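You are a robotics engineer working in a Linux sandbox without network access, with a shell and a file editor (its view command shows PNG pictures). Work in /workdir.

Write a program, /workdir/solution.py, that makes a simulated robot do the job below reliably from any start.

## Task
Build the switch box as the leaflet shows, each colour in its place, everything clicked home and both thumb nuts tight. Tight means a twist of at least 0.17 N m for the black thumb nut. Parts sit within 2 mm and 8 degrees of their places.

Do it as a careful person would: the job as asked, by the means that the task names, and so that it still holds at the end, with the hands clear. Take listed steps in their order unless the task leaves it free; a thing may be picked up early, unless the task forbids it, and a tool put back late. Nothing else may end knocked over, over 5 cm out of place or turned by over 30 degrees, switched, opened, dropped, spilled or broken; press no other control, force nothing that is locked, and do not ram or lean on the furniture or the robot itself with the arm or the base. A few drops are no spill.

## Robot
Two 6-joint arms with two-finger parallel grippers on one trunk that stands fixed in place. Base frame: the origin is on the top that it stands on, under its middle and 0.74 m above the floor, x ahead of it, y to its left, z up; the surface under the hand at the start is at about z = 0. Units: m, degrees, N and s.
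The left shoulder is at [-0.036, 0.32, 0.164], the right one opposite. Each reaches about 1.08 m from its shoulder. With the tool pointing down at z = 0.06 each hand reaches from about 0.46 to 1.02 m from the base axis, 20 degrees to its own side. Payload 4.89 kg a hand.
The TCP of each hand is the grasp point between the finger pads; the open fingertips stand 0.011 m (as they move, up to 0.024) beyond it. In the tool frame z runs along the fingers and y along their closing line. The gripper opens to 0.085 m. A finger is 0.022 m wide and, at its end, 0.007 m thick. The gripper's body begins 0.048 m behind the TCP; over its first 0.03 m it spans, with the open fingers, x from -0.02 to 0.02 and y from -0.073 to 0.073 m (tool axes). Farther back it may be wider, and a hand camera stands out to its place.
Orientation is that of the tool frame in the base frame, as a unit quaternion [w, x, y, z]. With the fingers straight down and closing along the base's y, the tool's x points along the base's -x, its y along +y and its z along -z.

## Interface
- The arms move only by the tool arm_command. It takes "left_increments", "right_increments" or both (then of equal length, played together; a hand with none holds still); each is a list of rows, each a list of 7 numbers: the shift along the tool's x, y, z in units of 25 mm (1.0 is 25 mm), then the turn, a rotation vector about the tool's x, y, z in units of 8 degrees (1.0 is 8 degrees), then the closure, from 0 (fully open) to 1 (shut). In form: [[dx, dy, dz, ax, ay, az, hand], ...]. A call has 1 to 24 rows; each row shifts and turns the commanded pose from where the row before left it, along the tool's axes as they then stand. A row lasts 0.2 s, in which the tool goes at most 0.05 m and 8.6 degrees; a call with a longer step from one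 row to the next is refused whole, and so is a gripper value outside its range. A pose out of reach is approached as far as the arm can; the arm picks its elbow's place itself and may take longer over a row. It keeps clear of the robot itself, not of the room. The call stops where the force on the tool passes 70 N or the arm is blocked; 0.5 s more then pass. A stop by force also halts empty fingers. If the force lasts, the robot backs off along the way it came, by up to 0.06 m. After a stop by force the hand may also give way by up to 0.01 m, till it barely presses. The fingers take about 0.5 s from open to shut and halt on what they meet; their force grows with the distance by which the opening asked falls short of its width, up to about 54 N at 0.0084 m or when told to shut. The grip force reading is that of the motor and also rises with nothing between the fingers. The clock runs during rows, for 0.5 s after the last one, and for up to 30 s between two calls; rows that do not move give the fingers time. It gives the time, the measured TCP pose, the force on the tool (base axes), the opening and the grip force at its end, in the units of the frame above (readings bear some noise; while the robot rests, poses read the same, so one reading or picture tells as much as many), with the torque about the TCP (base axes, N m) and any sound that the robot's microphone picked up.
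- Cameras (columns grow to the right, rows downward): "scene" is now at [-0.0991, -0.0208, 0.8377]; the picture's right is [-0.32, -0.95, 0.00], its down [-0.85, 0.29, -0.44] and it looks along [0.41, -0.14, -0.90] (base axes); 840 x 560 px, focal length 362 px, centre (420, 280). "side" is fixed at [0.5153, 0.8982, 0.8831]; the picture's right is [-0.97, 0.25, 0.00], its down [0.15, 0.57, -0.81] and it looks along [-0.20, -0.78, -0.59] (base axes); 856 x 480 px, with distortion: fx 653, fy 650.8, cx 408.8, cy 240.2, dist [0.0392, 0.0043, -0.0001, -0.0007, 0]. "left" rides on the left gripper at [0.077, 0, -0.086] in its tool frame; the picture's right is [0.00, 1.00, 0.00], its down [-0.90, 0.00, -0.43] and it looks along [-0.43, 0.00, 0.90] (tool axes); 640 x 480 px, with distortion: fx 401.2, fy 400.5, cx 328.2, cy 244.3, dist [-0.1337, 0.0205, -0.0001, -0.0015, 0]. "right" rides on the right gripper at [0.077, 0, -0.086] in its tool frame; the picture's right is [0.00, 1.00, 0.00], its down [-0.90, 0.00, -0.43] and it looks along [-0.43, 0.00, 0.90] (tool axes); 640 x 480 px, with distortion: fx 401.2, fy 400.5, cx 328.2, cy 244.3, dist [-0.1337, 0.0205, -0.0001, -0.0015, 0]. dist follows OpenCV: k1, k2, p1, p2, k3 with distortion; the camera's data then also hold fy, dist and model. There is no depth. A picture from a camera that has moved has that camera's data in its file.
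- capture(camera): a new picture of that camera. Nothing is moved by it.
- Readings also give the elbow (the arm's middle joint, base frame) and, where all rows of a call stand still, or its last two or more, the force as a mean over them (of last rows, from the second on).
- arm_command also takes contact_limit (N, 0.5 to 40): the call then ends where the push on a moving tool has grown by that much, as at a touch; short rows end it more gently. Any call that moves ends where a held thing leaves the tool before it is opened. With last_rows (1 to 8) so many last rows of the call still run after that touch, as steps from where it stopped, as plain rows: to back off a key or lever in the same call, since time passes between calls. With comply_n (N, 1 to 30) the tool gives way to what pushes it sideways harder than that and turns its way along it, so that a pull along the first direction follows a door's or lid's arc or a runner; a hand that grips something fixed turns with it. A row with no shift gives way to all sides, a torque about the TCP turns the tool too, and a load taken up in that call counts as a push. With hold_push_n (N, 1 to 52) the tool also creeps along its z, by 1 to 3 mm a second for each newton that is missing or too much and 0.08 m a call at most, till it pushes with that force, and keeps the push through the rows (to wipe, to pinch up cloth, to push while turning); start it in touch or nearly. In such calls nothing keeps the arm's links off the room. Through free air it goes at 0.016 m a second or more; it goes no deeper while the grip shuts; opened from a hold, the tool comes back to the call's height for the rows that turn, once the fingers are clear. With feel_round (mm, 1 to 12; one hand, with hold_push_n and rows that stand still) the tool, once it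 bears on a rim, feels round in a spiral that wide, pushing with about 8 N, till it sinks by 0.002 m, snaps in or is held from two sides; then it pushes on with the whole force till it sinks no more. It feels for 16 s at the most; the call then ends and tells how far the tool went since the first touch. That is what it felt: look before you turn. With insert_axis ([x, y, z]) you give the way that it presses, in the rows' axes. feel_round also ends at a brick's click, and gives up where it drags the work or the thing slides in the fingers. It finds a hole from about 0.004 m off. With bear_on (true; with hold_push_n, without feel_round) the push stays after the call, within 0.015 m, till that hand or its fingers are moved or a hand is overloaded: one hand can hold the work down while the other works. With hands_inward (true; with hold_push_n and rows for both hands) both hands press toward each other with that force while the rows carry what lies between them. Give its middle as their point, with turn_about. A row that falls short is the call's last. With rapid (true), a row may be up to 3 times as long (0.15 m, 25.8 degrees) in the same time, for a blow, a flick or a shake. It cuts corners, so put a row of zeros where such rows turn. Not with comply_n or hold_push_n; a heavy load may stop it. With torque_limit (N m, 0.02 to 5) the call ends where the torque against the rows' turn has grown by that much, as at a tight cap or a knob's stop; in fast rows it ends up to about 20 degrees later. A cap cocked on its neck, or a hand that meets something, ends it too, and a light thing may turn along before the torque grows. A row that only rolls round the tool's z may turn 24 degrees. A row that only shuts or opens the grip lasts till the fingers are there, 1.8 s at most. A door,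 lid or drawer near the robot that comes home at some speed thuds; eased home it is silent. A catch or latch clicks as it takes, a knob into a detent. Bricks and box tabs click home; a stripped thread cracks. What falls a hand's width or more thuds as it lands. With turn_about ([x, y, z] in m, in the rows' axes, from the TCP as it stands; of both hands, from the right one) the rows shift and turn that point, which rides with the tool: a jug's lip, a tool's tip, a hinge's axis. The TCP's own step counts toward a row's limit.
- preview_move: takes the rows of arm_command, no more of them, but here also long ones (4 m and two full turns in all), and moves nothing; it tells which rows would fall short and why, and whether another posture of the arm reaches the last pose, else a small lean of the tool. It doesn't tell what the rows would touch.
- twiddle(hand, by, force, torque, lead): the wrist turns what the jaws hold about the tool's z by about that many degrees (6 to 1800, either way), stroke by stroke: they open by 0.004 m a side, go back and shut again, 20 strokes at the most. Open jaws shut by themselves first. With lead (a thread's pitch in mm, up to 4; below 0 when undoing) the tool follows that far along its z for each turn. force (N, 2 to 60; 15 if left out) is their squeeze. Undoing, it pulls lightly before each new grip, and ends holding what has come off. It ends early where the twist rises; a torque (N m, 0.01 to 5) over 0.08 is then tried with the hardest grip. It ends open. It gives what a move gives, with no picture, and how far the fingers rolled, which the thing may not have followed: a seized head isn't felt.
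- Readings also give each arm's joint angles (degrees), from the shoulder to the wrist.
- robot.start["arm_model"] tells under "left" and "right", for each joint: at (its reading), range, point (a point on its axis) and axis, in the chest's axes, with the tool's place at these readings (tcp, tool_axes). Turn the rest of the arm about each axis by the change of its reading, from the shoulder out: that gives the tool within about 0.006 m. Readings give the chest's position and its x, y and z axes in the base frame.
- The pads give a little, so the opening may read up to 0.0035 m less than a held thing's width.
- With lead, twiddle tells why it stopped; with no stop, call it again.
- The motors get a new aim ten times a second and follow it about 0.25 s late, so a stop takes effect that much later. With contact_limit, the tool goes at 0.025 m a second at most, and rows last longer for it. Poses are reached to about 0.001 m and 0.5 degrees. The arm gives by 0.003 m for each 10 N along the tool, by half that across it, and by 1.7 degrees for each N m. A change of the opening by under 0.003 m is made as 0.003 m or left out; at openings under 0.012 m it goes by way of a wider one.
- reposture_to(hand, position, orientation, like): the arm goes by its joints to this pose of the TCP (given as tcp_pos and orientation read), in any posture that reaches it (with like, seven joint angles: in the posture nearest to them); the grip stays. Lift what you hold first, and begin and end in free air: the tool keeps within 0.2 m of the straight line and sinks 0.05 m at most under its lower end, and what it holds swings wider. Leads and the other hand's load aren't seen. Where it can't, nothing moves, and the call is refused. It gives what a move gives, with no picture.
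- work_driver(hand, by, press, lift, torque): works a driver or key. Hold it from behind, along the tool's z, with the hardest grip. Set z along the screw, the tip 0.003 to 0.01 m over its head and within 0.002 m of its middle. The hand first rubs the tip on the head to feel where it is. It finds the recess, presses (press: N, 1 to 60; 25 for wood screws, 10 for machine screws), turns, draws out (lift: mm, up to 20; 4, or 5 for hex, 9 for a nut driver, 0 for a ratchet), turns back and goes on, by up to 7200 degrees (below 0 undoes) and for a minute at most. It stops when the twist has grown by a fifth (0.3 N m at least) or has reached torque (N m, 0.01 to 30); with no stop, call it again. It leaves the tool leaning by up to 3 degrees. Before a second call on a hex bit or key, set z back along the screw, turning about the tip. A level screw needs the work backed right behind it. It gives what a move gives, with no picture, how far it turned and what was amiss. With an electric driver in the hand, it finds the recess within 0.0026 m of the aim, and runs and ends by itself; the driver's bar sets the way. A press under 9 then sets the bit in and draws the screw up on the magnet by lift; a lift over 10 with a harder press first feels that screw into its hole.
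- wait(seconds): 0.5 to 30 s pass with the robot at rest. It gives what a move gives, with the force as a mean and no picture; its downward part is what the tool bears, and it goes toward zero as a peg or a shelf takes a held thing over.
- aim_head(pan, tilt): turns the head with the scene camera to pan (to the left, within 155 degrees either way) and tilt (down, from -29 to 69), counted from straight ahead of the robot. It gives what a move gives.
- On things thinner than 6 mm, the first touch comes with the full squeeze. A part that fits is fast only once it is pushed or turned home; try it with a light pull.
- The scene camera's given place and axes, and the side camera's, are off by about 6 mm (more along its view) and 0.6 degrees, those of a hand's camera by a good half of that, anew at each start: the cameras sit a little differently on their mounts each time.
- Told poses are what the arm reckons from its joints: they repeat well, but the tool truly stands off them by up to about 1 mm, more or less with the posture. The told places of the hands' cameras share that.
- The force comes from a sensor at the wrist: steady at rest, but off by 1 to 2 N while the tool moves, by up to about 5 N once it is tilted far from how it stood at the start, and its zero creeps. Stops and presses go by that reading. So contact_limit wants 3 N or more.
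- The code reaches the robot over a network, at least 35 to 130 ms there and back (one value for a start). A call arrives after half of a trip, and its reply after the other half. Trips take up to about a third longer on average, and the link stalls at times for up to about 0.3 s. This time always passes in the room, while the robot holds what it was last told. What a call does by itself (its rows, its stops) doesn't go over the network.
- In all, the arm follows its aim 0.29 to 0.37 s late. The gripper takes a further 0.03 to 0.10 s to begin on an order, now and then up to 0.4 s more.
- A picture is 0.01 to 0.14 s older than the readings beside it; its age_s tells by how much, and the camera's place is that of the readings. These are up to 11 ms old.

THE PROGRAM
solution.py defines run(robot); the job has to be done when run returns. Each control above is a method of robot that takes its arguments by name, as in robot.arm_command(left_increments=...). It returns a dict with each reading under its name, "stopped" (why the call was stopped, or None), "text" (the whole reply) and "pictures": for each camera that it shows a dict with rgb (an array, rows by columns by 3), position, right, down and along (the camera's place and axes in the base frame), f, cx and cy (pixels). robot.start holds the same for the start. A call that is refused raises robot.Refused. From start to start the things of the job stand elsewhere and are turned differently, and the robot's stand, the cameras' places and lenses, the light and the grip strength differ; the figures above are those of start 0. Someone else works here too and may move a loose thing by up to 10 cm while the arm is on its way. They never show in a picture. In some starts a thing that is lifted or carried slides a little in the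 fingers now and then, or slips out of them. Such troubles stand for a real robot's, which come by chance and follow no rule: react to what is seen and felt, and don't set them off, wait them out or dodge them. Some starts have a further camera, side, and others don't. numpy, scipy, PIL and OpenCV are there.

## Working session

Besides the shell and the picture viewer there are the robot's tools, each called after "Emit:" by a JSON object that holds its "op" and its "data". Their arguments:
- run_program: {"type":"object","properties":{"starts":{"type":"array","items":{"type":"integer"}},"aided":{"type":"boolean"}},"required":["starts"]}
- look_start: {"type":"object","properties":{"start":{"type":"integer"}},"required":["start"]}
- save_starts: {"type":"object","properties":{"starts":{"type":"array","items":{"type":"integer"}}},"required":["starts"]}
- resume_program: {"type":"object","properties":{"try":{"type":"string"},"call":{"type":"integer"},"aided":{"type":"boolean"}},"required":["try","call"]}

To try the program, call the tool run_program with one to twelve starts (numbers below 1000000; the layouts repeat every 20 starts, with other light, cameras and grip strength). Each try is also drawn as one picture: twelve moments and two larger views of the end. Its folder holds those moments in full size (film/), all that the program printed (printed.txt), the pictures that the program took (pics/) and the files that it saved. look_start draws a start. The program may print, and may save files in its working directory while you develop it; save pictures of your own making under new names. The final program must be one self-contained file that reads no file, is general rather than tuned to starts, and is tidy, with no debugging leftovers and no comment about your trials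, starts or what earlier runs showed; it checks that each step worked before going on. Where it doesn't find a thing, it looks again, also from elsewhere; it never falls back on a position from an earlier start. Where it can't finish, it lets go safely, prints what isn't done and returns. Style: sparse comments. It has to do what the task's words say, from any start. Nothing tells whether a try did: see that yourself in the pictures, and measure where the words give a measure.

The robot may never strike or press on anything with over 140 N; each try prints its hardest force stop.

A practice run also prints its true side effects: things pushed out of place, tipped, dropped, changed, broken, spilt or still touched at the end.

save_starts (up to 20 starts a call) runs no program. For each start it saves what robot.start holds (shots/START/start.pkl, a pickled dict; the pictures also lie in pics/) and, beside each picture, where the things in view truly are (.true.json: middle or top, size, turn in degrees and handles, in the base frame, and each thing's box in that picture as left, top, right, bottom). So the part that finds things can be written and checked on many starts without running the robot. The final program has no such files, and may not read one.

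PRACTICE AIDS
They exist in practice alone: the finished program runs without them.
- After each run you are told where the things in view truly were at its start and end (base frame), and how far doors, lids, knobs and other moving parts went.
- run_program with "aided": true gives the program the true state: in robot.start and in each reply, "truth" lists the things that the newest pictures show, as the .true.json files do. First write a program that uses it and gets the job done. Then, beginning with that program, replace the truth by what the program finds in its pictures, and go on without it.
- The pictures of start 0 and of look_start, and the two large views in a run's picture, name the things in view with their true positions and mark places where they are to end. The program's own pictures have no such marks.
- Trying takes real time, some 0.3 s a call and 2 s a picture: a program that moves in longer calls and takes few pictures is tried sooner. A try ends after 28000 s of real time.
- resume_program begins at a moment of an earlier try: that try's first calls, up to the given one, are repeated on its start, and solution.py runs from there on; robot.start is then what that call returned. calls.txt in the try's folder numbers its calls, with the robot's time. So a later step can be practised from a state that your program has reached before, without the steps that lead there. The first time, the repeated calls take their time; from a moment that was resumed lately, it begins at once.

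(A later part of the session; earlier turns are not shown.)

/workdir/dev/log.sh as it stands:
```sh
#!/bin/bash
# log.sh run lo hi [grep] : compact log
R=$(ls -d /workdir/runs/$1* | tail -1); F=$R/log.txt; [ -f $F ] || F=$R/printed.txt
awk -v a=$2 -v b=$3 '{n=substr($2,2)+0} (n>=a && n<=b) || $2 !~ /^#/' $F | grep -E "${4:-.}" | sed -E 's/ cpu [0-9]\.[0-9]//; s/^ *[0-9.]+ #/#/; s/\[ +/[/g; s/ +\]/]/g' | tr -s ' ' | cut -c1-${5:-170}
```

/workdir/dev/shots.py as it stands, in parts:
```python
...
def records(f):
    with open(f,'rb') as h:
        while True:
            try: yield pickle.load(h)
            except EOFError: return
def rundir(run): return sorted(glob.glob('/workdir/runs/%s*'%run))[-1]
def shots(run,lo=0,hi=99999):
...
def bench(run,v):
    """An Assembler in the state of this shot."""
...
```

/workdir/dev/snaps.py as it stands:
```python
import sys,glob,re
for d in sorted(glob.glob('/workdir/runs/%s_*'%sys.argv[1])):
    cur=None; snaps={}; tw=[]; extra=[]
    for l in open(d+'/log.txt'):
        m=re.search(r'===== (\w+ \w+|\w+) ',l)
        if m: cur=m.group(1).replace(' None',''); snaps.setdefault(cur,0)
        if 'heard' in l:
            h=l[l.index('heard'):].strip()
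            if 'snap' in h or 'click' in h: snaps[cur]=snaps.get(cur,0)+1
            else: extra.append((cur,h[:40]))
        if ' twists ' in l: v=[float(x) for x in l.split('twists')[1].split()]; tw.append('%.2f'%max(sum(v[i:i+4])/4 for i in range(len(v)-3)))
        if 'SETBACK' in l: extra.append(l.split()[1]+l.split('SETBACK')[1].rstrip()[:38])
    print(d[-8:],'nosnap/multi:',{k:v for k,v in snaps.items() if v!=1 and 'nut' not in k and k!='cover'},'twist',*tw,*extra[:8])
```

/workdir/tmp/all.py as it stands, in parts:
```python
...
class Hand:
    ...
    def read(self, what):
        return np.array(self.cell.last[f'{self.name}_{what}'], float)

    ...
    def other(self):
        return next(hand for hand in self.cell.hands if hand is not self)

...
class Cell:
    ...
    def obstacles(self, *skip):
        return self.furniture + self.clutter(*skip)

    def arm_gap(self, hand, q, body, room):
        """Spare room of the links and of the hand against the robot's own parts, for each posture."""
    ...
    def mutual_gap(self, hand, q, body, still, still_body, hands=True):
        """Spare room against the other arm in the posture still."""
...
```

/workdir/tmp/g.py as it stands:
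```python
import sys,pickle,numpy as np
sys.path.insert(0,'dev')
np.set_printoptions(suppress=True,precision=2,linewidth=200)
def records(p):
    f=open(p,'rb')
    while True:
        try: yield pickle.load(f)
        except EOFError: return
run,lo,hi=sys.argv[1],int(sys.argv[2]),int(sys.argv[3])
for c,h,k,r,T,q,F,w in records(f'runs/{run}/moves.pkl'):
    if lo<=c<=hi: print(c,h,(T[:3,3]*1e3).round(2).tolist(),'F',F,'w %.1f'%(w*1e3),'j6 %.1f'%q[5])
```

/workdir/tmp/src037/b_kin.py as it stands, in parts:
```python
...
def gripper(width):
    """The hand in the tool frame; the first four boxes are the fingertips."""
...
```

Emit:
{"op": "run_program", "data": {"starts": [90,91,92,95,96,97,98,99,105,109,114,100]}}

```text
start 90: the program ran to its end; ended at 1861 s after 999 calls; force stops 0; side effects: none; picture: runs/037_start90/film.png
truly, at the start (base frame, m): steel chassis middle [0.399, 0.019, 0.036], turned -96.0 degrees; grey cover middle [0.198, 0.184, 0.028], turned 154.0 degrees; brown blade fuse middle [0.257, -0.078, 0.002], turned 108.0 degrees; red blade fuse middle [0.328, 0.019, 0.002], turned 24.0 degrees; blue blade fuse middle [0.093, -0.151, 0.002], turned -88.0 degrees; yellow blade fuse middle [0.306, -0.375, 0.002], turned -136.0 degrees; black thumb nut middle [0.402, -0.201, 0.008], turned 82.0 degrees; panel voltmeter middle [0.417, -0.312, 0.011], turned 165.0 degrees; red rocker switch middle [0.433, -0.373, 0.007], turned 22.0 degrees; green rocker switch middle [0.473, -0.124, 0.007], turned 163.0 degrees; yellow rocker switch middle [0.141, -0.194, 0.007], turned 164.0 degrees; blue rocker switch middle [0.317, -0.092, 0.007], turned 124.0 degrees; red pilot lamp middle [0.516, -0.237, 0.006], turned -7.0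 degrees; green pilot lamp middle [0.251, 0.064, 0.006], turned -161.0 degrees; yellow pilot lamp middle [0.192, 0.048, 0.006], turned 174.0 degrees; blue pilot lamp middle [0.401, -0.145, 0.006], turned 92.0 degrees
truly, at the end (base frame, m): steel chassis middle [0.397, 0.018, 0.036], turned -95.0 degrees; grey cover middle [0.397, 0.017, 0.033], turned -95.0 degrees; brown blade fuse middle [0.391, -0.044, 0.017], turned -95.0 degrees; red blade fuse middle [0.396, 0.004, 0.017], turned -95.0 degrees; blue blade fuse middle [0.398, 0.028, 0.017], turned 85.0 degrees; black thumb nut middle [0.406, 0.114, 0.069], turned 141.0 degrees; black thumb nut middle [0.388, -0.079, 0.069], turned 80.0 degrees; panel voltmeter middle [0.402, 0.069, 0.055], turned 85.0 degrees; red rocker switch middle [0.389, 0.022, 0.055], turned -95.0 degrees; green rocker switch middle [0.387, -0.002, 0.055], turned -95.0 degrees; yellow rocker switch middle [0.384, -0.026, 0.055], turned -95.0 degrees; blue rocker switch middle [0.382, -0.05, 0.055], turned -95.0 degrees; red pilot lamp middle [0.415, 0.02, 0.058], turned 180.0 degrees; green pilot lamp middle [0.413, -0.004, 0.058], turned -9.0 degrees; yellow pilot lamp middle [0.41, -0.028, 0.058], turned -174.0 degrees; blue pilot lamp middle [0.408, -0.052, 0.058], turned 74.0 degrees
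blue fuse: it slipped out of the fingers
first nut: it slipped out of the fingers
meter: it slipped out of the fingers
meter: the other hand missed it
The switch box is built.

start 91: the program ran to its end; ended at 1772 s after 948 calls; force stops 0; side effects: none; picture: runs/037_start91/film.png
truly, at the start (base frame, m): steel chassis middle [0.34, 0.168, 0.036], turned 130.0 degrees; grey cover middle [0.362, 0.423, 0.028], turned 7.0 degrees; brown blade fuse middle [0.219, -0.412, 0.002], turned -66.0 degrees; red blade fuse middle [0.21, -0.329, 0.002], turned -72.0 degrees; blue blade fuse middle [0.335, -0.085, 0.002], turned -73.0 degrees; yellow blade fuse middle [0.266, -0.037, 0.002], turned -159.0 degrees; plug-in relay middle [0.463, -0.023, 0.008], turned -70.0 degrees; black thumb nut middle [0.374, 0.016, 0.008], turned 1.0 degrees; black thumb nut middle [0.266, -0.372, 0.008], turned 82.0 degrees; panel voltmeter middle [0.304, -0.277, 0.024], turned 129.0 degrees; red rocker switch middle [0.169, 0.147, 0.007], turned 160.0 degrees; green rocker switch middle [0.196, -0.027, 0.007], turned 68.0 degrees; yellow rocker switch middle [0.295, 0.01, 0.007], turned 160.0 degrees; blue rocker switch middle [0.47, -0.332, 0.007], turned 165.0 degrees; red pilot lamp middle [0.162, -0.246, 0.006], turned 65.0 degrees; green pilot lamp middle [0.451, -0.197, 0.006], turned -74.0 degrees
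truly, at the end (base frame, m): steel chassis middle [0.337, 0.166, 0.036], turned 129.0 degrees; grey cover middle [0.336, 0.165, 0.033], turned 129.0 degrees; brown blade fuse middle [0.297, 0.214, 0.017], turned 129.0 degrees; red blade fuse middle [0.327, 0.177, 0.017], turned 129.0 degrees; yellow blade fuse middle [0.313, 0.196, 0.017], turned 129.0 degrees; plug-in relay middle [0.37, 0.126, 0.023], turned 129.0 degrees; black thumb nut middle [0.398, 0.091, 0.069], turned -126.0 degrees; black thumb nut middle [0.275, 0.241, 0.069], turned 158.0 degrees; panel voltmeter middle [0.369, 0.125, 0.055], turned 130.0 degrees; red rocker switch middle [0.346, 0.168, 0.055], turned 130.0 degrees; green rocker switch middle [0.331, 0.186, 0.055], turned 129.0 degrees; yellow rocker switch middle [0.315, 0.205, 0.055], turned 129.0 degrees; blue rocker switch middle [0.3, 0.223, 0.055], turned 130.0 degrees; red pilot lamp middle [0.326, 0.151, 0.058], turned -128.0 degrees; green pilot lamp middle [0.311, 0.17, 0.058], turned 65.0 degrees; yellow pilot lamp middle [0.295, 0.188, 0.058], turned 133.0 degrees
The switch box is built.

start 92: the program ran to its end; ended at 1719 s after 934 calls; force stops 0; side effects: none; picture: runs/037_start92/film.png
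truly, at the start (base frame, m): steel chassis middle [0.187, 0.163, 0.036], turned -166.0 degrees; grey cover middle [0.382, 0.392, 0.028], turned -94.0 degrees; brown blade fuse middle [0.114, -0.04, 0.002], turned -20.0 degrees; red blade fuse middle [0.439, -0.124, 0.002], turned 117.0 degrees; blue blade fuse middle [0.445, 0.188, 0.002], turned -55.0 degrees; yellow blade fuse middle [0.435, -0.075, 0.002], turned 29.0 degrees; plug-in relay middle [0.418, 0.005, 0.008], turned 27.0 degrees; black thumb nut middle [0.259, -0.304, 0.008], turned -92.0 degrees; black thumb nut middle [0.202, -0.097, 0.008], turned 102.0 degrees; panel voltmeter middle [0.36, -0.137, 0.024], turned -105.0 degrees; red rocker switch middle [0.151, -0.132, 0.007], turned -94.0 degrees; green rocker switch middle [0.477, -0.195, 0.007], turned -46.0 degrees; yellow rocker switch middle [0.517, -0.258, 0.007], turned -80.0 degrees; blue rocker switch middle [0.35, 0.099, 0.007], turned 85.0 degrees; red pilot lamp middle [0.181, -0.233, 0.006], turned 110.0 degrees; green pilot lamp middle [0.478, -0.244, 0.006], turned -108.0 degrees
truly, at the end (base frame, m): steel chassis middle [0.183, 0.164, 0.036], turned -166.0 degrees; grey cover middle [0.182, 0.164, 0.033], turned -166.0 degrees; brown blade fuse middle [0.122, 0.149, 0.017], turned -166.0 degrees; red blade fuse middle [0.169, 0.161, 0.017], turned -166.0 degrees; blue blade fuse middle [0.192, 0.166, 0.017], turned -166.0 degrees; yellow blade fuse middle [0.146, 0.155, 0.018], turned -166.0 degrees; plug-in relay middle [0.233, 0.176, 0.023], turned -166.0 degrees; black thumb nut middle [0.088, 0.14, 0.069], turned 8.0 degrees; black thumb nut middle [0.277, 0.187, 0.069], turned -126.0 degrees; panel voltmeter middle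 [0.232, 0.176, 0.055], turned -166.0 degrees; red rocker switch middle [0.184, 0.173, 0.055], turned -166.0 degrees; green rocker switch middle [0.16, 0.167, 0.055], turned -166.0 degrees; yellow rocker switch middle [0.137, 0.161, 0.055], turned -166.0 degrees; blue rocker switch middle [0.114, 0.156, 0.055], turned -166.0 degrees; red pilot lamp middle [0.19, 0.148, 0.058], turned -64.0 degrees; green pilot lamp middle [0.167, 0.142, 0.058], turned -73.0 degrees
yellow fuse: it slipped out of the fingers
yellow fuse: the grip missed
red rocker: it slipped out of the fingers
blue rocker: it slipped out of the fingers
The switch box is built.

start 95: the program ran to its end; ended at 1650 s after 955 calls; force stops 0; side effects: none; picture: runs/037_start95/film.png
truly, at the start (base frame, m): steel chassis middle [0.305, 0.09, 0.036], turned -90.0 degrees; grey cover middle [0.274, 0.31, 0.028], turned -150.0 degrees; brown blade fuse middle [0.37, 0.039, 0.002], turned -104.0 degrees; red blade fuse middle [0.384, -0.002, 0.002], turned 173.0 degrees; blue blade fuse middle [0.233, -0.176, 0.002], turned 178.0 degrees; yellow blade fuse middle [0.387, -0.336, 0.002], turned -126.0 degrees; plug-in relay middle [0.194, -0.315, 0.008], turned -94.0 degrees; black thumb nut middle [0.31, -0.185, 0.021], turned -29.0 degrees; black thumb nut middle [0.425, -0.283, 0.008], turned -6.0 degrees; panel voltmeter middle [0.196, -0.171, 0.011], turned 82.0 degrees; red rocker switch middle [0.559, -0.148, 0.007], turned 24.0 degrees; green rocker switch middle [0.226, -0.387, 0.007], turned -98.0 degrees; yellow rocker switch middle [0.139, 0.065, 0.007], turned 13.0 degrees; blue rocker switch middle [0.478, -0.271, 0.007], turned -127.0 degrees; red pilot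 lamp middle [0.446, -0.07, 0.006], turned 27.0 degrees; green pilot lamp middle [0.22, 0.054, 0.006], turned 95.0 degrees
truly, at the end (base frame, m): steel chassis middle [0.302, 0.09, 0.036], turned -90.0 degrees; grey cover middle [0.302, 0.09, 0.033], turned -91.0 degrees; brown blade fuse middle [0.301, 0.028, 0.017], turned -90.0 degrees; red blade fuse middle [0.302, 0.076, 0.017], turned -90.0 degrees; plug-in relay middle [0.302, 0.142, 0.023], turned -90.0 degrees; black thumb nut middle [0.303, 0.187, 0.069], turned 120.0 degrees; black thumb nut middle [0.301, -0.007, 0.069], turned -53.0 degrees; panel voltmeter middle [0.303, 0.142, 0.055], turned -90.0 degrees; red rocker switch middle [0.293, 0.095, 0.055], turned -90.0 degrees; green rocker switch middle [0.293, 0.071, 0.055], turned -90.0 degrees; yellow rocker switch middle [0.293, 0.047, 0.055], turned -91.0 degrees; blue rocker switch middle [0.292, 0.023, 0.055], turned -91.0 degrees; red pilot lamp middle [0.319, 0.094, 0.058], turned 79.0 degrees; green pilot lamp middle [0.319, 0.07, 0.058], turned -81.0 degrees; yellow pilot lamp middle [0.319, 0.046, 0.058], turned 167.0 degrees; blue pilot lamp middle [0.318, 0.022, 0.058], turned 9.0 degrees
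relay: the grip missed
The switch box is built.

start 96: the program ran to its end; ended at 1953 s after 1006 calls; force stops 0; side effects: none; picture: runs/037_start96/film.png
truly, at the start (base frame, m): steel chassis middle [0.305, 0.14, 0.036], turned -90.0 degrees; grey cover middle [0.273, 0.393, 0.028], turned 60.0 degrees; brown blade fuse middle [0.189, -0.263, 0.002], turned 119.0 degrees; red blade fuse middle [0.168, 0.151, 0.002], turned -165.0 degrees; blue blade fuse middle [0.524, -0.138, 0.002], turned -79.0 degrees; yellow blade fuse middle [0.187, 0.063, 0.002], turned 126.0 degrees; plug-in relay middle [0.456, -0.259, 0.008], turned -172.0 degrees; black thumb nut middle [0.277, -0.292, 0.008], turned 15.0 degrees; black thumb nut middle [0.356, -0.255, 0.008], turned 167.0 degrees; panel voltmeter middle [0.413, 0.011, 0.011], turned 166.0 degrees; red rocker switch middle [0.415, 0.203, 0.007], turned 54.0 degrees; green rocker switch middle [0.096, 0.005, 0.007], turned 89.0 degrees; yellow rocker switch middle [0.386, 0.067, 0.007], turned 30.0 degrees; blue rocker switch middle [0.244, 0.185, 0.007], turned -94.0 degrees; red pilot lamp middle [0.44, -0.096, 0.006], turned 113.0 degrees; green pilot lamp middle [0.181, -0.183, 0.006], turned -110.0 degrees
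truly, at the end (base frame, m): steel chassis middle [0.301, 0.137, 0.036], turned -90.0 degrees; grey cover middle [0.301, 0.137, 0.033], turned -90.0 degrees; brown blade fuse middle [0.302, 0.075, 0.017], turned -90.0 degrees; red blade fuse middle [0.301, 0.123, 0.017], turned -90.0 degrees; blue blade fuse middle [0.301, 0.147, 0.017], turned -90.0 degrees; yellow blade fuse middle [0.301, 0.099, 0.017], turned -90.0 degrees; plug-in relay middle [0.301, 0.189, 0.024], turned -90.0 degrees; black thumb nut middle [0.301, 0.234, 0.069], turned 163.0 degrees; black thumb nut middle [0.302, 0.04, 0.069], turned -63.0 degrees; panel voltmeter middle [0.301, 0.189, 0.055], turned -90.0 degrees; red rocker switch middle [0.292, 0.141, 0.055], turned -90.0 degrees; green rocker switch middle [0.292, 0.117, 0.055], turned -90.0 degrees; yellow rocker switch middle [0.292, 0.093, 0.055], turned -91.0 degrees; blue rocker switch middle [0.292, 0.069, 0.055], turned -90.0 degrees; red pilot lamp middle [0.318, 0.141, 0.058], turned -84.0 degrees; green pilot lamp middle [0.318, 0.117, 0.058], turned 79.0 degrees
meter: it slipped out of the fingers
green rocker: it could not be sighted
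The switch box is built.

start 97: the program ran to its end; ended at 2077 s after 1150 calls; force stops 0; side effects: none; picture: runs/037_start97/film.png
truly, at the start (base frame, m): steel chassis middle [0.239, 0.137, 0.036], turned -8.0 degrees; grey cover middle [0.314, 0.302, 0.028], turned -134.0 degrees; brown blade fuse middle [0.434, -0.249, 0.002], turned -106.0 degrees; red blade fuse middle [0.3, 0.044, 0.002], turned 85.0 degrees; blue blade fuse middle [0.31, -0.063, 0.002], turned 127.0 degrees; yellow blade fuse middle [0.239, -0.065, 0.002], turned 12.0 degrees; plug-in relay middle [0.312, -0.385, 0.008], turned -40.0 degrees; black thumb nut middle [0.187, -0.391, 0.008], turned -129.0 degrees; black thumb nut middle [0.266, -0.199, 0.021], turned -129.0 degrees; panel voltmeter middle [0.388, -0.282, 0.011], turned -76.0 degrees; red rocker switch middle [0.062, -0.207, 0.007], turned 108.0 degrees; green rocker switch middle [0.311, -0.129, 0.022], turned 0.0 degrees; yellow rocker switch middle [0.154, -0.043, 0.007], turned 57.0 degrees; blue rocker switch middle [0.139, -0.116, 0.007], turned -74.0 degrees; red pilot lamp middle [0.119, -0.327, 0.006], turned -15.0 degrees; green pilot lamp middle [0.236, 0.053, 0.006], turned -118.0 degrees
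truly, at the end (base frame, m): steel chassis middle [0.238, 0.135, 0.036], turned -8.0 degrees; grey cover middle [0.238, 0.134, 0.033], turned -8.0 degrees; brown blade fuse middle [0.299, 0.125, 0.017], turned -8.0 degrees; red blade fuse middle [0.252, 0.133, 0.017], turned -8.0 degrees; blue blade fuse middle [0.228, 0.136, 0.017], turned -8.0 degrees; yellow blade fuse middle [0.276, 0.129, 0.017], turned -8.0 degrees; plug-in relay middle [0.187, 0.142, 0.023], turned -8.0 degrees; black thumb nut middle [0.142, 0.149, 0.069], turned -77.0 degrees; black thumb nut middle [0.334, 0.12, 0.069], turned -170.0 degrees; panel voltmeter middle [0.187, 0.142, 0.055], turned -9.0 degrees; red rocker switch middle [0.233, 0.126, 0.055], turned -8.0 degrees; green rocker switch middle [0.256, 0.122, 0.055], turned -8.0 degrees; yellow rocker switch middle [0.28, 0.119, 0.055], turned -9.0 degrees; blue rocker switch middle [0.304, 0.115, 0.055], turned -8.0 degrees; red pilot lamp middle [0.119, -0.327, 0.006], turned -15.0 degrees; green pilot lamp middle [0.236, 0.053, 0.006], turned -118.0 degrees
red lamp: the grip missed
red lamp: the grip missed
red lamp: the grip missed
red lamp: the grip missed
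red lamp: the grip missed
red lamp: the grip missed
red lamp: the grip missed
red lamp: the grip missed
red lamp: the grip missed
red lamp: the grip missed
red lamp: the grip missed
red lamp: the grip missed
red lamp: the grip missed
red lamp: the grip missed
Not done: red lamp, green lamp, yellow lamp, blue lamp

start 98: the program ran to its end; ended at 1704 s after 915 calls; force stops 0; side effects: none; picture: runs/037_start98/film.png
truly, at the start (base frame, m): steel chassis middle [0.276, 0.29, 0.036], turned -40.0 degrees; grey cover middle [0.281, 0.493, 0.028], turned 23.0 degrees; brown blade fuse middle [0.255, 0.081, 0.002], turned 45.0 degrees; red blade fuse middle [0.177, -0.142, 0.002], turned 23.0 degrees; blue blade fuse middle [0.332, 0.047, 0.002], turned 130.0 degrees; yellow blade fuse middle [0.451, -0.076, 0.002], turned 155.0 degrees; plug-in relay middle [0.236, 0.153, 0.008], turned 108.0 degrees; black thumb nut middle [0.187, 0.009, 0.008], turned 163.0 degrees; black thumb nut middle [0.366, -0.012, 0.008], turned 172.0 degrees; panel voltmeter middle [0.321, -0.079, 0.024], turned 98.0 degrees; red rocker switch middle [0.155, -0.268, 0.007], turned 58.0 degrees; green rocker switch middle [0.239, -0.044, 0.01], turned -175.0 degrees; yellow rocker switch middle [0.442, -0.19, 0.007], turned -27.0 degrees; blue rocker switch middle [0.395, 0.032, 0.007], turned -113.0 degrees; red pilot lamp middle [0.298, -0.248, 0.006], turned 9.0 degrees; green pilot lamp middle [0.397, 0.143, 0.006], turned 57.0 degrees
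truly, at the end (base frame, m): steel chassis middle [0.277, 0.287, 0.036], turned -41.0 degrees; grey cover middle [0.276, 0.287, 0.033], turned -41.0 degrees; brown blade fuse middle [0.324, 0.246, 0.017], turned -41.0 degrees; red blade fuse middle [0.287, 0.278, 0.017], turned -41.0 degrees; blue blade fuse middle [0.269, 0.293, 0.017], turned -41.0 degrees; yellow blade fuse middle [0.306, 0.262, 0.017], turned -41.0 degrees; plug-in relay middle [0.237, 0.321, 0.023], turned -41.0 degrees; black thumb nut middle [0.203, 0.35, 0.069], turned -158.0 degrees; black thumb nut middle [0.35, 0.224, 0.069], turned 106.0 degrees; panel voltmeter middle [0.237, 0.32, 0.055], turned -41.0 degrees; red rocker switch middle [0.268, 0.282, 0.055], turned -41.0 degrees; green rocker switch middle [0.286, 0.267, 0.055], turned -41.0 degrees; yellow rocker switch middle [0.304, 0.251, 0.055], turned -41.0 degrees; blue rocker switch middle [0.322, 0.235, 0.055], turned -41.0 degrees; red pilot lamp middle [0.285, 0.302, 0.058], turned -122.0 degrees; green pilot lamp middle [0.303, 0.286, 0.058], turned 52.0 degrees
blue fuse: the grip missed
green rocker: it slipped out of the fingers
The switch box is built.

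start 99: the program ran to its end; ended at 1757 s after 848 calls; force stops 0; side effects: none; picture: runs/037_start99/film.png
truly, at the start (base frame, m): steel chassis middle [0.305, 0.04, 0.036], turned -90.0 degrees; grey cover middle [0.319, 0.251, 0.028], turned 158.0 degrees; brown blade fuse middle [0.376, 0.132, 0.002], turned -40.0 degrees; red blade fuse middle [0.207, -0.274, 0.002], turned 90.0 degrees; blue blade fuse middle [0.444, -0.276, 0.002], turned -80.0 degrees; yellow blade fuse middle [0.467, -0.23, 0.002], turned -72.0 degrees; plug-in relay middle [0.363, -0.396, 0.008], turned -44.0 degrees; black thumb nut middle [0.422, -0.341, 0.008], turned 4.0 degrees; black thumb nut middle [0.409, -0.101, 0.008], turned 8.0 degrees; panel voltmeter middle [0.188, -0.346, 0.011], turned -95.0 degrees; red rocker switch middle [0.413, 0.033, 0.007], turned 173.0 degrees; green rocker switch middle [0.462, 0.1, 0.007], turned 134.0 degrees; yellow rocker switch middle [0.374, -0.028, 0.007], turned 115.0 degrees; blue rocker switch middle [0.163, -0.205, 0.007], turned 98.0 degrees; red pilot lamp middle [0.267, -0.36, 0.006], turned -69.0 degrees; green pilot lamp middle [0.428, -0.169, 0.006], turned 168.0 degrees
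truly, at the end (base frame, m): steel chassis middle [0.299, 0.038, 0.036], turned -90.0 degrees; grey cover middle [0.299, 0.038, 0.033], turned -90.0 degrees; brown blade fuse middle [0.299, -0.024, 0.017], turned -90.0 degrees; red blade fuse middle [0.299, 0.024, 0.017], turned -90.0 degrees; blue blade fuse middle [0.299, 0.048, 0.017], turned -90.0 degrees; yellow blade fuse middle [0.299, 0.0, 0.017], turned -90.0 degrees; plug-in relay middle [0.3, 0.09, 0.023], turned -90.0 degrees; black thumb nut middle [0.3, 0.135, 0.069], turned 122.0 degrees; black thumb nut middle [0.299, -0.059, 0.069], turned 125.0 degrees; panel voltmeter middle [0.179, -0.345, 0.011], turned -97.0 degrees; red rocker switch middle [0.413, 0.033, 0.007], turned 173.0 degrees; green rocker switch middle [0.462, 0.1, 0.007], turned 134.0 degrees; yellow rocker switch middle [0.374, -0.028, 0.007], turned 115.0 degrees; blue rocker switch middle [0.163, -0.205, 0.007], turned 98.0 degrees; red pilot lamp middle [0.267, -0.36, 0.006], turned -69.0 degrees; green pilot lamp middle [0.428, -0.169, 0.006], turned 168.0 degrees
yellow fuse: it is not home
meter: the grip missed
meter: the grip missed
meter: the grip missed
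meter: the grip missed
meter: the grip missed
meter: the grip missed
meter: the grip missed
meter: the grip missed
meter: the grip missed
meter: the grip missed
meter: the grip missed
meter: the grip missed
meter: the grip missed
meter: the grip missed
Not done: meter, red rocker, green rocker, yellow rocker, blue rocker, red lamp, green lamp, yellow lamp, blue lamp

start 105: the program ran to its end; ended at 1709 s after 1011 calls; force stops 0; side effects: none; picture: runs/037_start105/film.png
truly, at the start (base frame, m): steel chassis middle [0.402, 0.132, 0.036], turned -110.0 degrees; grey cover middle [0.254, 0.417, 0.028], turned -64.0 degrees; brown blade fuse middle [0.141, -0.152, 0.002], turned -168.0 degrees; red blade fuse middle [0.187, 0.14, 0.002], turned -72.0 degrees; blue blade fuse middle [0.443, -0.206, 0.002], turned 148.0 degrees; yellow blade fuse middle [0.107, -0.049, 0.002], turned -1.0 degrees; plug-in relay middle [0.097, 0.075, 0.008], turned 1.0 degrees; black thumb nut middle [0.308, -0.287, 0.008], turned 87.0 degrees; black thumb nut middle [0.287, -0.053, 0.021], turned 177.0 degrees; panel voltmeter middle [0.399, -0.038, 0.019], turned 5.0 degrees; red rocker switch middle [0.254, 0.112, 0.007], turned 114.0 degrees; green rocker switch middle [0.369, -0.295, 0.007], turned 80.0 degrees; blue rocker switch middle [0.164, -0.069, 0.007], turned 140.0 degrees; red pilot lamp middle [0.151, 0.088, 0.006], turned -131.0 degrees; green pilot lamp middle [0.505, -0.222, 0.006], turned 180.0 degrees; yellow pilot lamp middle [0.264, -0.022, 0.006], turned 170.0 degrees
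truly, at the end (base frame, m): steel chassis middle [0.399, 0.131, 0.036], turned -111.0 degrees; grey cover middle [0.4, 0.131, 0.033], turned -111.0 degrees; brown blade fuse middle [0.377, 0.073, 0.017], turned -111.0 degrees; red blade fuse middle [0.394, 0.118, 0.017], turned -111.0 degrees; blue blade fuse middle [0.402, 0.14, 0.017], turned -111.0 degrees; yellow blade fuse middle [0.386, 0.095, 0.017], turned -111.0 degrees; plug-in relay middle [0.417, 0.179, 0.023], turned -111.0 degrees; black thumb nut middle [0.433, 0.221, 0.069], turned 120.0 degrees; black thumb nut middle [0.365, 0.04, 0.069], turned 167.0 degrees; panel voltmeter middle [0.418, 0.179, 0.055], turned -111.0 degrees; red rocker switch middle [0.393, 0.138, 0.055], turned -110.0 degrees; green rocker switch middle [0.384, 0.115, 0.055], turned -111.0 degrees; yellow rocker switch middle [0.376, 0.093, 0.055], turned -110.0 degrees; blue rocker switch middle [0.367, 0.07, 0.055], turned -111.0 degrees; red pilot lamp middle [0.417, 0.129, 0.058], turned 161.0 degrees; green pilot lamp middle [0.409, 0.106, 0.058], turned 162.0 degrees
yellow lamp: the grip missed
The switch box is built.

start 109: the program ran to its end; ended at 1924 s after 1116 calls; force stops 0; side effects: none; picture: runs/037_start109/film.png
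truly, at the start (base frame, m): steel chassis middle [0.262, 0.068, 0.036], turned 35.0 degrees; grey cover middle [0.279, 0.43, 0.028], turned -91.0 degrees; brown blade fuse middle [0.369, -0.053, 0.016], turned -178.0 degrees; red blade fuse middle [0.211, -0.059, 0.002], turned 24.0 degrees; blue blade fuse middle [0.484, -0.069, 0.002], turned 2.0 degrees; yellow blade fuse middle [0.447, -0.195, 0.002], turned 24.0 degrees; plug-in relay middle [0.138, -0.064, 0.008], turned -152.0 degrees; black thumb nut middle [0.213, -0.098, 0.008], turned 12.0 degrees; black thumb nut middle [0.387, -0.277, 0.008], turned -100.0 degrees; panel voltmeter middle [0.428, -0.095, 0.011], turned 143.0 degrees; red rocker switch middle [0.195, -0.179, 0.007], turned 101.0 degrees; green rocker switch middle [0.325, -0.285, 0.007], turned -141.0 degrees; yellow rocker switch middle [0.411, 0.084, 0.007], turned 86.0 degrees; blue rocker switch middle [0.381, 0.199, 0.007], turned -81.0 degrees; red pilot lamp middle [0.515, -0.123, 0.006], turned 125.0 degrees; green pilot lamp middle [0.257, 0.273, 0.006], turned 33.0 degrees
truly, at the end (base frame, m): steel chassis middle [0.262, 0.066, 0.036], turned 33.0 degrees; grey cover middle [0.263, 0.066, 0.033], turned 33.0 degrees; brown blade fuse middle [0.314, 0.101, 0.017], turned -147.0 degrees; red blade fuse middle [0.274, 0.074, 0.017], turned 33.0 degrees; blue blade fuse middle [0.254, 0.061, 0.017], turned 33.0 degrees; yellow blade fuse middle [0.294, 0.087, 0.017], turned 33.0 degrees; plug-in relay middle [0.219, 0.037, 0.023], turned 33.0 degrees; black thumb nut middle [0.343, 0.12, 0.069], turned 17.0 degrees; black thumb nut middle [0.181, 0.013, 0.069], turned 165.0 degrees; panel voltmeter middle [0.22, 0.037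, 0.055], turned 34.0 degrees; red rocker switch middle [0.265, 0.056, 0.055], turned 34.0 degrees; green rocker switch middle [0.285, 0.069, 0.055], turned 33.0 degrees; yellow rocker switch middle [0.305, 0.083, 0.055], turned 33.0 degrees; blue rocker switch middle [0.325, 0.096, 0.055], turned 33.0 degrees; red pilot lamp middle [0.25, 0.078, 0.058], turned 119.0 degrees; green pilot lamp middle [0.27, 0.091, 0.058], turned -46.0 degrees
brown fuse: it does not go in
cover: it sits badly in the hand
yellow lamp: the grip missed
The switch box is built.

start 114: the program ran to its end; ended at 1672 s after 896 calls; force stops 0; side effects: none; picture: runs/037_start114/film.png
truly, at the start (base frame, m): steel chassis middle [0.305, 0.14, 0.036], turned -90.0 degrees; grey cover middle [0.419, 0.279, 0.028], turned -70.0 degrees; brown blade fuse middle [0.446, 0.12, 0.002], turned -12.0 degrees; red blade fuse middle [0.202, 0.201, 0.002], turned -5.0 degrees; yellow blade fuse middle [0.402, -0.089, 0.002], turned 131.0 degrees; plug-in relay middle [0.333, -0.016, 0.008], turned -94.0 degrees; black thumb nut middle [0.199, -0.16, 0.008], turned -56.0 degrees; black thumb nut middle [0.219, 0.015, 0.008], turned 175.0 degrees; panel voltmeter middle [0.446, -0.03, 0.011], turned -78.0 degrees; red rocker switch middle [0.142, -0.075, 0.007], turned -5.0 degrees; green rocker switch middle [0.215, -0.109, 0.007], turned 102.0 degrees; yellow rocker switch middle [0.4, 0.067, 0.007], turned -135.0 degrees; blue rocker switch middle [0.397, 0.023, 0.007], turned 7.0 degrees; red pilot lamp middle [0.371, 0.122, 0.006], turned -172.0 degrees; green pilot lamp middle [0.293, -0.016, 0.006], turned 27.0 degrees; yellow pilot lamp middle [0.453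, -0.136, 0.006], turned 117.0 degrees
truly, at the end (base frame, m): steel chassis middle [0.302, 0.137, 0.036], turned -92.0 degrees; grey cover middle [0.301, 0.137, 0.033], turned -92.0 degrees; brown blade fuse middle [0.3, 0.075, 0.017], turned -92.0 degrees; red blade fuse middle [0.301, 0.123, 0.017], turned -92.0 degrees; yellow blade fuse middle [0.301, 0.099, 0.017], turned -92.0 degrees; plug-in relay middle [0.303, 0.189, 0.023], turned -92.0 degrees; black thumb nut middle [0.299, 0.04, 0.069], turned 85.0 degrees; black thumb nut middle [0.304, 0.234, 0.069], turned -48.0 degrees; panel voltmeter middle [0.303, 0.189, 0.055], turned -92.0 degrees; red rocker switch middle [0.293, 0.141, 0.055], turned -92.0 degrees; green rocker switch middle [0.292, 0.117, 0.055], turned -92.0 degrees; yellow rocker switch middle [0.291, 0.093, 0.055], turned -91.0 degrees; blue rocker switch middle [0.291, 0.069, 0.055], turned -92.0 degrees; red pilot lamp middle [0.319, 0.14, 0.058], turned -99.0 degrees; green pilot lamp middle [0.318, 0.116, 0.058], turned 79.0 degrees; yellow pilot lamp middle [0.317, 0.092, 0.058], turned 0.0 degrees
The switch box is built.

start 100: the program ran to its end; ended at 1721 s after 954 calls; force stops 0; side effects: none; picture: runs/037_start100/film.png
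truly, at the start (base frame, m): steel chassis middle [0.348, -0.152, 0.036], turned 95.0 degrees; grey cover middle [0.208, 0.186, 0.028], turned 56.0 degrees; brown blade fuse middle [0.256, -0.612, 0.002], turned -174.0 degrees; red blade fuse middle [0.099, -0.58, 0.002], turned 72.0 degrees; blue blade fuse middle [0.19, -0.147, 0.002], turned -35.0 degrees; yellow blade fuse middle [0.275, -0.128, 0.002], turned 130.0 degrees; plug-in relay middle [0.504, -0.44, 0.008], turned -92.0 degrees; black thumb nut middle [0.263, -0.336, 0.021], turned -103.0 degrees; black thumb nut middle [0.403, -0.574, 0.008], turned -20.0 degrees; panel voltmeter middle [0.226, -0.518, 0.011], turned 97.0 degrees; red rocker switch middle [0.422, -0.267, 0.007], turned 27.0 degrees; green rocker switch middle [0.439, -0.495, 0.007], turned 70.0 degrees; yellow rocker switch middle [0.184, -0.358, 0.007], turned -17.0 degrees; blue rocker switch middle [0.228, -0.209, 0.007], turned -36.0 degrees; red pilot lamp middle [0.26, -0.051, 0.006], turned 26.0 degrees; green pilot lamp middle [0.573, -0.389, 0.006], turned 137.0 degrees
truly, at the end (base frame, m): steel chassis middle [0.345, -0.145, 0.036], turned 95.0 degrees; grey cover middle [0.344, -0.144, 0.033], turned 95.0 degrees; brown blade fuse middle [0.34, -0.083, 0.018], turned -85.0 degrees; red blade fuse middle [0.344, -0.131, 0.017], turned 95.0 degrees; yellow blade fuse middle [0.341, -0.107, 0.017], turned 95.0 degrees; plug-in relay middle [0.349, -0.196, 0.023], turned 95.0 degrees; black thumb nut middle [0.337, -0.048, 0.069], turned 109.0 degrees; black thumb nut middle [0.353, -0.241, 0.069], turned -106.0 degrees; panel voltmeter middle [0.348, -0.196, 0.055], turned 95.0 degrees; red rocker switch middle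 [0.353, -0.147, 0.055], turned 94.0 degrees; green rocker switch middle [0.351, -0.123, 0.055], turned 95.0 degrees; yellow rocker switch middle [0.349, -0.099, 0.055], turned 95.0 degrees; blue rocker switch middle [0.348, -0.076, 0.055], turned 95.0 degrees; red pilot lamp middle [0.327, -0.149, 0.058], turned 99.0 degrees; green pilot lamp middle [0.326, -0.125, 0.058], turned 1.0 degrees; yellow pilot lamp middle [0.324, -0.102, 0.058], turned -2.0 degrees
brown fuse: it sits badly in the hand
The switch box is built.
```

```bash
cd /workdir; export OMP_NUM_THREADS=1 OPENBLAS_NUM_THREADS=1; python3 dev/snaps.py 037 | cut -c1-230; for r in 97 99; do n=$(grep -m1 "SETBACK \(red lamp\|meter\)" runs/037_start$r/log.txt | awk '{print substr($2,2)}'); dev/log.sh 037_start$r $((n-13)) $((n+20)) 'pick|confirm|SETBACK|!|=====' 150; python3 tmp/g.py 037_start$r $((n-6)) $n | cut -c1-200; done
```

```text
start100 nosnap/multi: {} twist 0.32 0.31 #251 brown fuse it sits badly in the hand
start105 nosnap/multi: {} twist 0.29 0.32 #907 yellow lamp the grip missed
start109 nosnap/multi: {} twist 0.30 0.32 #396 brown fuse it does not go in #502 cover it sits badly in the hand #1012 yellow lamp the grip missed
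start114 nosnap/multi: {} twist 0.32 0.34
_start90 nosnap/multi: {} twist 0.31 0.29 #49 blue fuse it slipped out of the finge #340 first nut it slipped out of the finge ('meter', 'heard: thud') #541 meter it slipped out of the fingers #569 meter the other hand missed it
_start91 nosnap/multi: {} twist 0.34 0.29
_start92 nosnap/multi: {} twist 0.32 0.32 #141 yellow fuse it slipped out of the fin #160 yellow fuse the grip missed #539 red rocker it slipped out of the fing #714 blue rocker it slipped out of the fin
_start95 nosnap/multi: {} twist 0.27 0.35 #294 relay the grip missed
_start96 nosnap/multi: {} twist 0.33 0.34 ('meter', 'heard: thud') #445 meter it slipped out of the fingers #617 green rocker it could not be sighted
_start97 nosnap/multi: {'red lamp': 0} twist 0.26 0.34 #740 red lamp the grip missed #762 red lamp the grip missed #826 red lamp the grip missed #846 red lamp the grip missed #897 red lamp the grip missed #920 red lamp the grip mi
_start98 nosnap/multi: {} twist 0.31 0.30 #45 blue fuse the grip missed #544 green rocker it slipped out of the fi ('green rocker', 'heard: thud')
_start99 nosnap/multi: {'meter': 0} twist 0.29 0.33 #184 yellow fuse it is not home #464 meter the grip missed #485 meter the grip missed #507 meter the grip missed #526 meter the grip missed #576 meter the grip missed #598 meter 
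#729 any_pick red lamp -> pick left w9.5 o20.5 tilt30 p[9.2 0. 29.4]
#735 confirm True merit 0.55 0.54 change [-0.1 -0. 0.] at [119.5 -326.6 6.1] low 0.1 up [-1. 0. 0.1]
#740 pick_up red lamp TROUBLE the grip missed
#740 SETBACK red lamp the grip missed
#748 ===== red lamp [120. -326. 6.]
#748 any_pick red lamp -> pick left w9.5 o20.5 tilt30 p[9.2 0. 29.4]
#751 any_pick red lamp -> pick left w9.5 o20.5 tilt30 p[9.2 0. 29.4]
#757 confirm True merit 0.56 0.54 change [0.1 0.1 0.] at [119.7 -326.7 6.1] low 0.1 up [-1. -0. 0.1]
734 left [159.8, -337.1, 66.2] F [1.  0.5 0.5] w 20.0 j6 46.4
736 left [158.0, -335.7, 61.5] F [0.9 0.  0.8] w 20.0 j6 46.8
737 left [158.1, -335.7, 61.5] F [ 1.  -0.1  1. ] w 20.0 j6 46.8
738 left [158.1, -335.7, 61.5] F [1.  0.1 0.9] w 20.0 j6 46.8
739 left [158.1, -335.7, 61.5] F [1.  0.1 1.1] w 20.0 j6 46.8
740 left [181.9, -342.0, 104.3] F [1.1 0.9 0.7] w 20.0 j6 45.4
#452 ===== meter [189. -346. 10.]
#452 any_pick meter -> pick left w28.9 o39.9 tilt0 p[0. 0. 21.4]
#455 any_pick meter -> pick left w28.9 o39.9 tilt0 p[0. 0. 21.4]
#459 confirm True merit 0.50 0.50 change [0.2 -0.1 0.2] at [187.9 -346.1 10.7] low 0.0 up [-0.01 -0. 1.]
#464 pick_up meter TROUBLE the grip missed
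#464 SETBACK meter the grip missed
#474 ===== meter [188. -347. 11.]
#474 any_pick meter -> pick left w28.9 o39.9 tilt0 p[0. 0. 21.4]
#477 any_pick meter -> pick left w28.9 o39.9 tilt4 p[0. 0. 21.4]
#480 confirm True merit 0.60 0.49 change [0.4 0.5 -0.3] at [187.4 -345.3 11.9] low 0.0 up [-0.04 -0.05 1.]
458 left [187.0, -345.0, 85.6] F [0.1 0.  0.2] w 40.0 j6 155.8
460 left [188.4, -346.5, 68.5] F [-0.4 -0.5 -0.1] w 40.0 j6 156.1
461 left [188.2, -346.9, 49.8] F [0.2 0.4 0. ] w 40.0 j6 156.1
462 left [188.2, -347.0, 50.0] F [0.2 0.2 0. ] w 40.0 j6 156.1
463 left [188.2, -347.0, 50.0] F [ 0.1  0.4 -0.1] w 40.0 j6 156.1
464 left [188.4, -347.1, 99.2] F [-0.1  0.  -0.3] w 40.0 j6 156.2
```

```bash
cd /workdir; export OMP_NUM_THREADS=1 OPENBLAS_NUM_THREADS=1; cat src/b_kin.py | sed -n 1,109p; cat > tmp/a.py <<'E'
exec(open('/workdir/dev/shots.py').read())
for run,c in (('037_start97',736),('037_start97',737),('037_start99',461)):
    for r in records(rundir(run)+'/moves.pkl'):
        if r[0]==c: print(r[0],r[1],r[3],r[5]); q=r[5]
    v=shots(run,c-4,c)[-1]; b=bench(run,v); h=b.hands[0]; print(h.other.joints,'gap',b.mutual_gap(h,q[None],gripper(r[7]),h.other.joints,gripper(.05)),b.arm_gap(h,q[None],gripper(.04),b.obstacles()))
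E
python3 tmp/a.py; grep -n "^ *\(736\|737\)" runs/037_start97/calls.txt | cut -c1-400;  grep -n "^ *461" runs/037_start99/calls.txt | cut -c1-400
```

```text
# ---------------------------------------------------------------- arm and hand models

class Linkage:
    """Closed-form kinematics of one arm, in the posture family that it starts in."""

    def __init__(self, model, chest):
        joints = [0, 1, 3, 4, 5, 6]
        point = np.array(model['point'])[joints] + chest
        across = np.array(model['axis'])[1]
        self.limits = np.array(model['range'])[joints]
        self.base = point[0]
        self.side = np.sign(self.base[1])
        self.upper, self.fore = norm(cross(point[2:4] - point[1:3], across))
        self.offset = dot(point[4] - point[0], across)
        self.link = abs(dot(point[5] - point[4], np.array(model['axis'])[5]))
        self.tool = norm(np.array(model['tcp']) + chest - point[4] - self.link * self.side * np.array(model['axis'])[5])

    def chain(self, q):
        """Tool pose, the joints' places and the axis across the arm's plane."""
        a = np.radians(q)
        u = np.stack([np.cos(a[..., 0]), -self.side * np.sin(a[..., 0]), 0 * a[..., 0]], -1)
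        n = cross(Z, u)

        def way(lean):
            return np.sin(lean)[..., None] * u + np.cos(lean)[..., None] * Z

        elbow = self.base + self.upper * way(a[..., 1])
        wrist = elbow + self.fore * way(a[..., 1] + a[..., 2])
        e = way(a[..., 1] + a[..., 2] - a[..., 3] + np.pi / 2)
        centre = wrist + self.offset * n + self.link * e
        z = np.sin(a[..., 4:5]) * cross(n, e) - self.side * np.cos(a[..., 4:5]) * n
        x = -np.cos(a[..., 5:]) * e + self.side * np.sin(a[..., 5:]) * cross(z, e)
        return frame(np.stack([x, cross(z, x), z], -1), centre + self.tool * z), elbow, wrist, centre, n

    def forward(self, q):
        return self.chain(q)[0]

    def inverse(self, T, spare=2.0):
        """Joint angles for one or more poses; NaN where out of reach."""
        x, z = T[..., :3, 0], T[..., :3, 2]
        centre = T[..., :3, 3] - self.tool * z - self.base
        with np.errstate(invalid='ignore'):
            yaw = np.arctan2(centre[..., 1], centre[..., 0]) - np.arcsin(self.offset / norm(centre[..., :2]))
            u = np.stack([np.cos(yaw), np.sin(yaw), 0 * yaw], -1)
            n = cross(Z, u)
            e = unit(cross(z, n))
            wrist = centre - self.link * e
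            out, up = dot(wrist, u), wrist[..., 2]
            bend = np.arccos((out ** 2 + up ** 2 - self.upper ** 2 - self.fore ** 2) / (2 * self.upper * self.fore))
            lean = np.arctan2(out, up) - np.arctan2(self.fore * np.sin(bend), self.upper + self.fore * np.cos(bend))
            pitch = (lean + bend + np.pi / 2 - np.arctan2(dot(e, u), e[..., 2]) + 1.3) % (2 * np.pi) - 1.3
            roll = np.arctan2(self.side * dot(x, cross(z, e)), -dot(x, e))
            q = np.degrees(np.stack([-self.side * yaw, lean, bend, pitch, np.arccos(-self.side * dot(z, n)), roll], -1))
            good = ((q > self.limits[:, 0] + spare) & (q < self.limits[:, 1] - spare)).all(-1)
            good &= (q[..., 2] > 12) & (q[..., 2] < 157) & (abs(q[..., 4] - 90) < 72) & (dot(centre, u) > 0.04)
        return np.where(good[..., None], q, np.nan)

    def balls(self, q):
        """Spheres that cover the links; also their radii and the link of each."""
        T, elbow, wrist, centre, n = self.chain(q)
        side = n * np.sign(self.offset)
        base = self.base + 0 * n
        corner = wrist + abs(self.offset) * side
        links = [(base * [1, 1, 0] + 0.02 * Z, base * [1, 1, 0] + 0.03 * Z, 0.078, 1),
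                 (base * [1, 1, 0] + 0.07 * Z, base + 0.02 * Z, 0.073, 4),
                 (base + 0.04 * side, base + 0.15 * side, 0.068, 4),
                 (base + 0.138 * side, elbow + 0.138 * side, 0.056, 12),
                 (elbow, elbow + 0.15 * side, 0.077, 5),
                 (elbow + 0.007 * side, wrist + 0.007 * side, 0.047, 12),
                 (wrist - 0.01 * side, corner, 0.047, 5),
                 (corner, centre, 0.047, 4),
                 (centre - 0.015 * T[..., :3, 2], centre + 0.1 * T[..., :3, 2], 0.044, 5)]
        places = [a[..., None, :] + np.linspace(0, 1, k)[:, None] * (b - a)[..., None, :] for a, b, _, k in links]
        counts = [link[3] for link in links]
        return np.concatenate(places, -2), np.repeat([link[2] for link in links], counts), np.repeat(range(9), counts)


def tip(width):
    """How far the fingertips stand beyond the TCP."""
    return np.sqrt(0.05715 ** 2 - (width / 2 - 0.0057) ** 2) - 0.0326


def strut(a, b, wide, thick):
    a, b = np.array([0, *a]) * MM, np.array([0, *b]) * MM
    return Boxes((a + b) / 2, axes(cross(b - a, X), b - a), (wide * MM, thick * MM, norm(b - a) / 2))


@functools.lru_cache(256)
def gripper(width):
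    """The hand in the tool frame; the first four boxes are the fingertips."""
    h, t, s = width / 2 / MM, tip(width) / MM, width / 0.085
    out = Boxes.spans([[-11, 11, k * h, k * (h + 7), t - 38, t] for k in (-1, 1)]
                      + [[-8.5, 8.5, k * (h + 7), k * (h + 13.5), t - 44, t - 6] for k in (-1, 1)]
                      + [[-13.5, 13.5, k * (h + 1), k * (h + 26 + 5 * s), t - 60, t - 45] for k in (-1, 1)])
    for k in (-1, 1):
        out += strut((k * (h + 23 + 6 * s), t - 50), (k * (62 + 5 * s), -73 - 25 * s), 14, 7.5)
        out += strut((k * (h + 7), t - 52), (k * 13, -88), 19.5, 6)
    return out + Boxes.spans([[-20, 20, -30, 30, -62, -48], [-30, 30, -44, 44, -105, -62], [-38, 38, -38, 38, -150, -95],
                              [-56, -35, -18, 18, -127, -83], [36, 99, -19, 19, -122, -82]])


MOUNT = frame(turn(Y, -25.5) @ turn(Z, 90), (0.0769, 0, -0.0858))
TABLE = Boxes.spans([-100, 800, -1500, 1500, -100, 0])
BLANKET = TABLE.grown(0.025)
MAST = (Boxes.spans([[-50, 50, -30, 30, 0, 45], [-30, 30, -50, 50, 0, 45], [-40, 40, -40, 40, 0, 75],
                     [-135, 70, -33, 33, 68, 104], [-200, -50, -70, 70, 760, 900]])
        + Boxes((-0.085, 0, 0.45), turn(Y, -11.5), (0.028, 0.025, 0.37)))
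736 left None [65.2 52.  55.9 88.3 67.2 46.8]
[  54.9  -12.3   70.5   58.2   90.  -118.3] gap [-0.01] [0.02]
737 left None [65.2 52.  55.9 88.4 67.2 46.8]
[  54.9  -12.3   70.5   58.2   90.  -118.3] gap [-0.01] [0.02]
461 left None [ 70.5  47.   67.2 113.6  89.8 156.1]
[ 30.  -11.9  69.8  57.7  89.9   7.4] gap [-0.01] [0.]
736:736 1372.2 s arm_command
737:737 1373.0 s arm_command
461:461 1004.0 s arm_command
```

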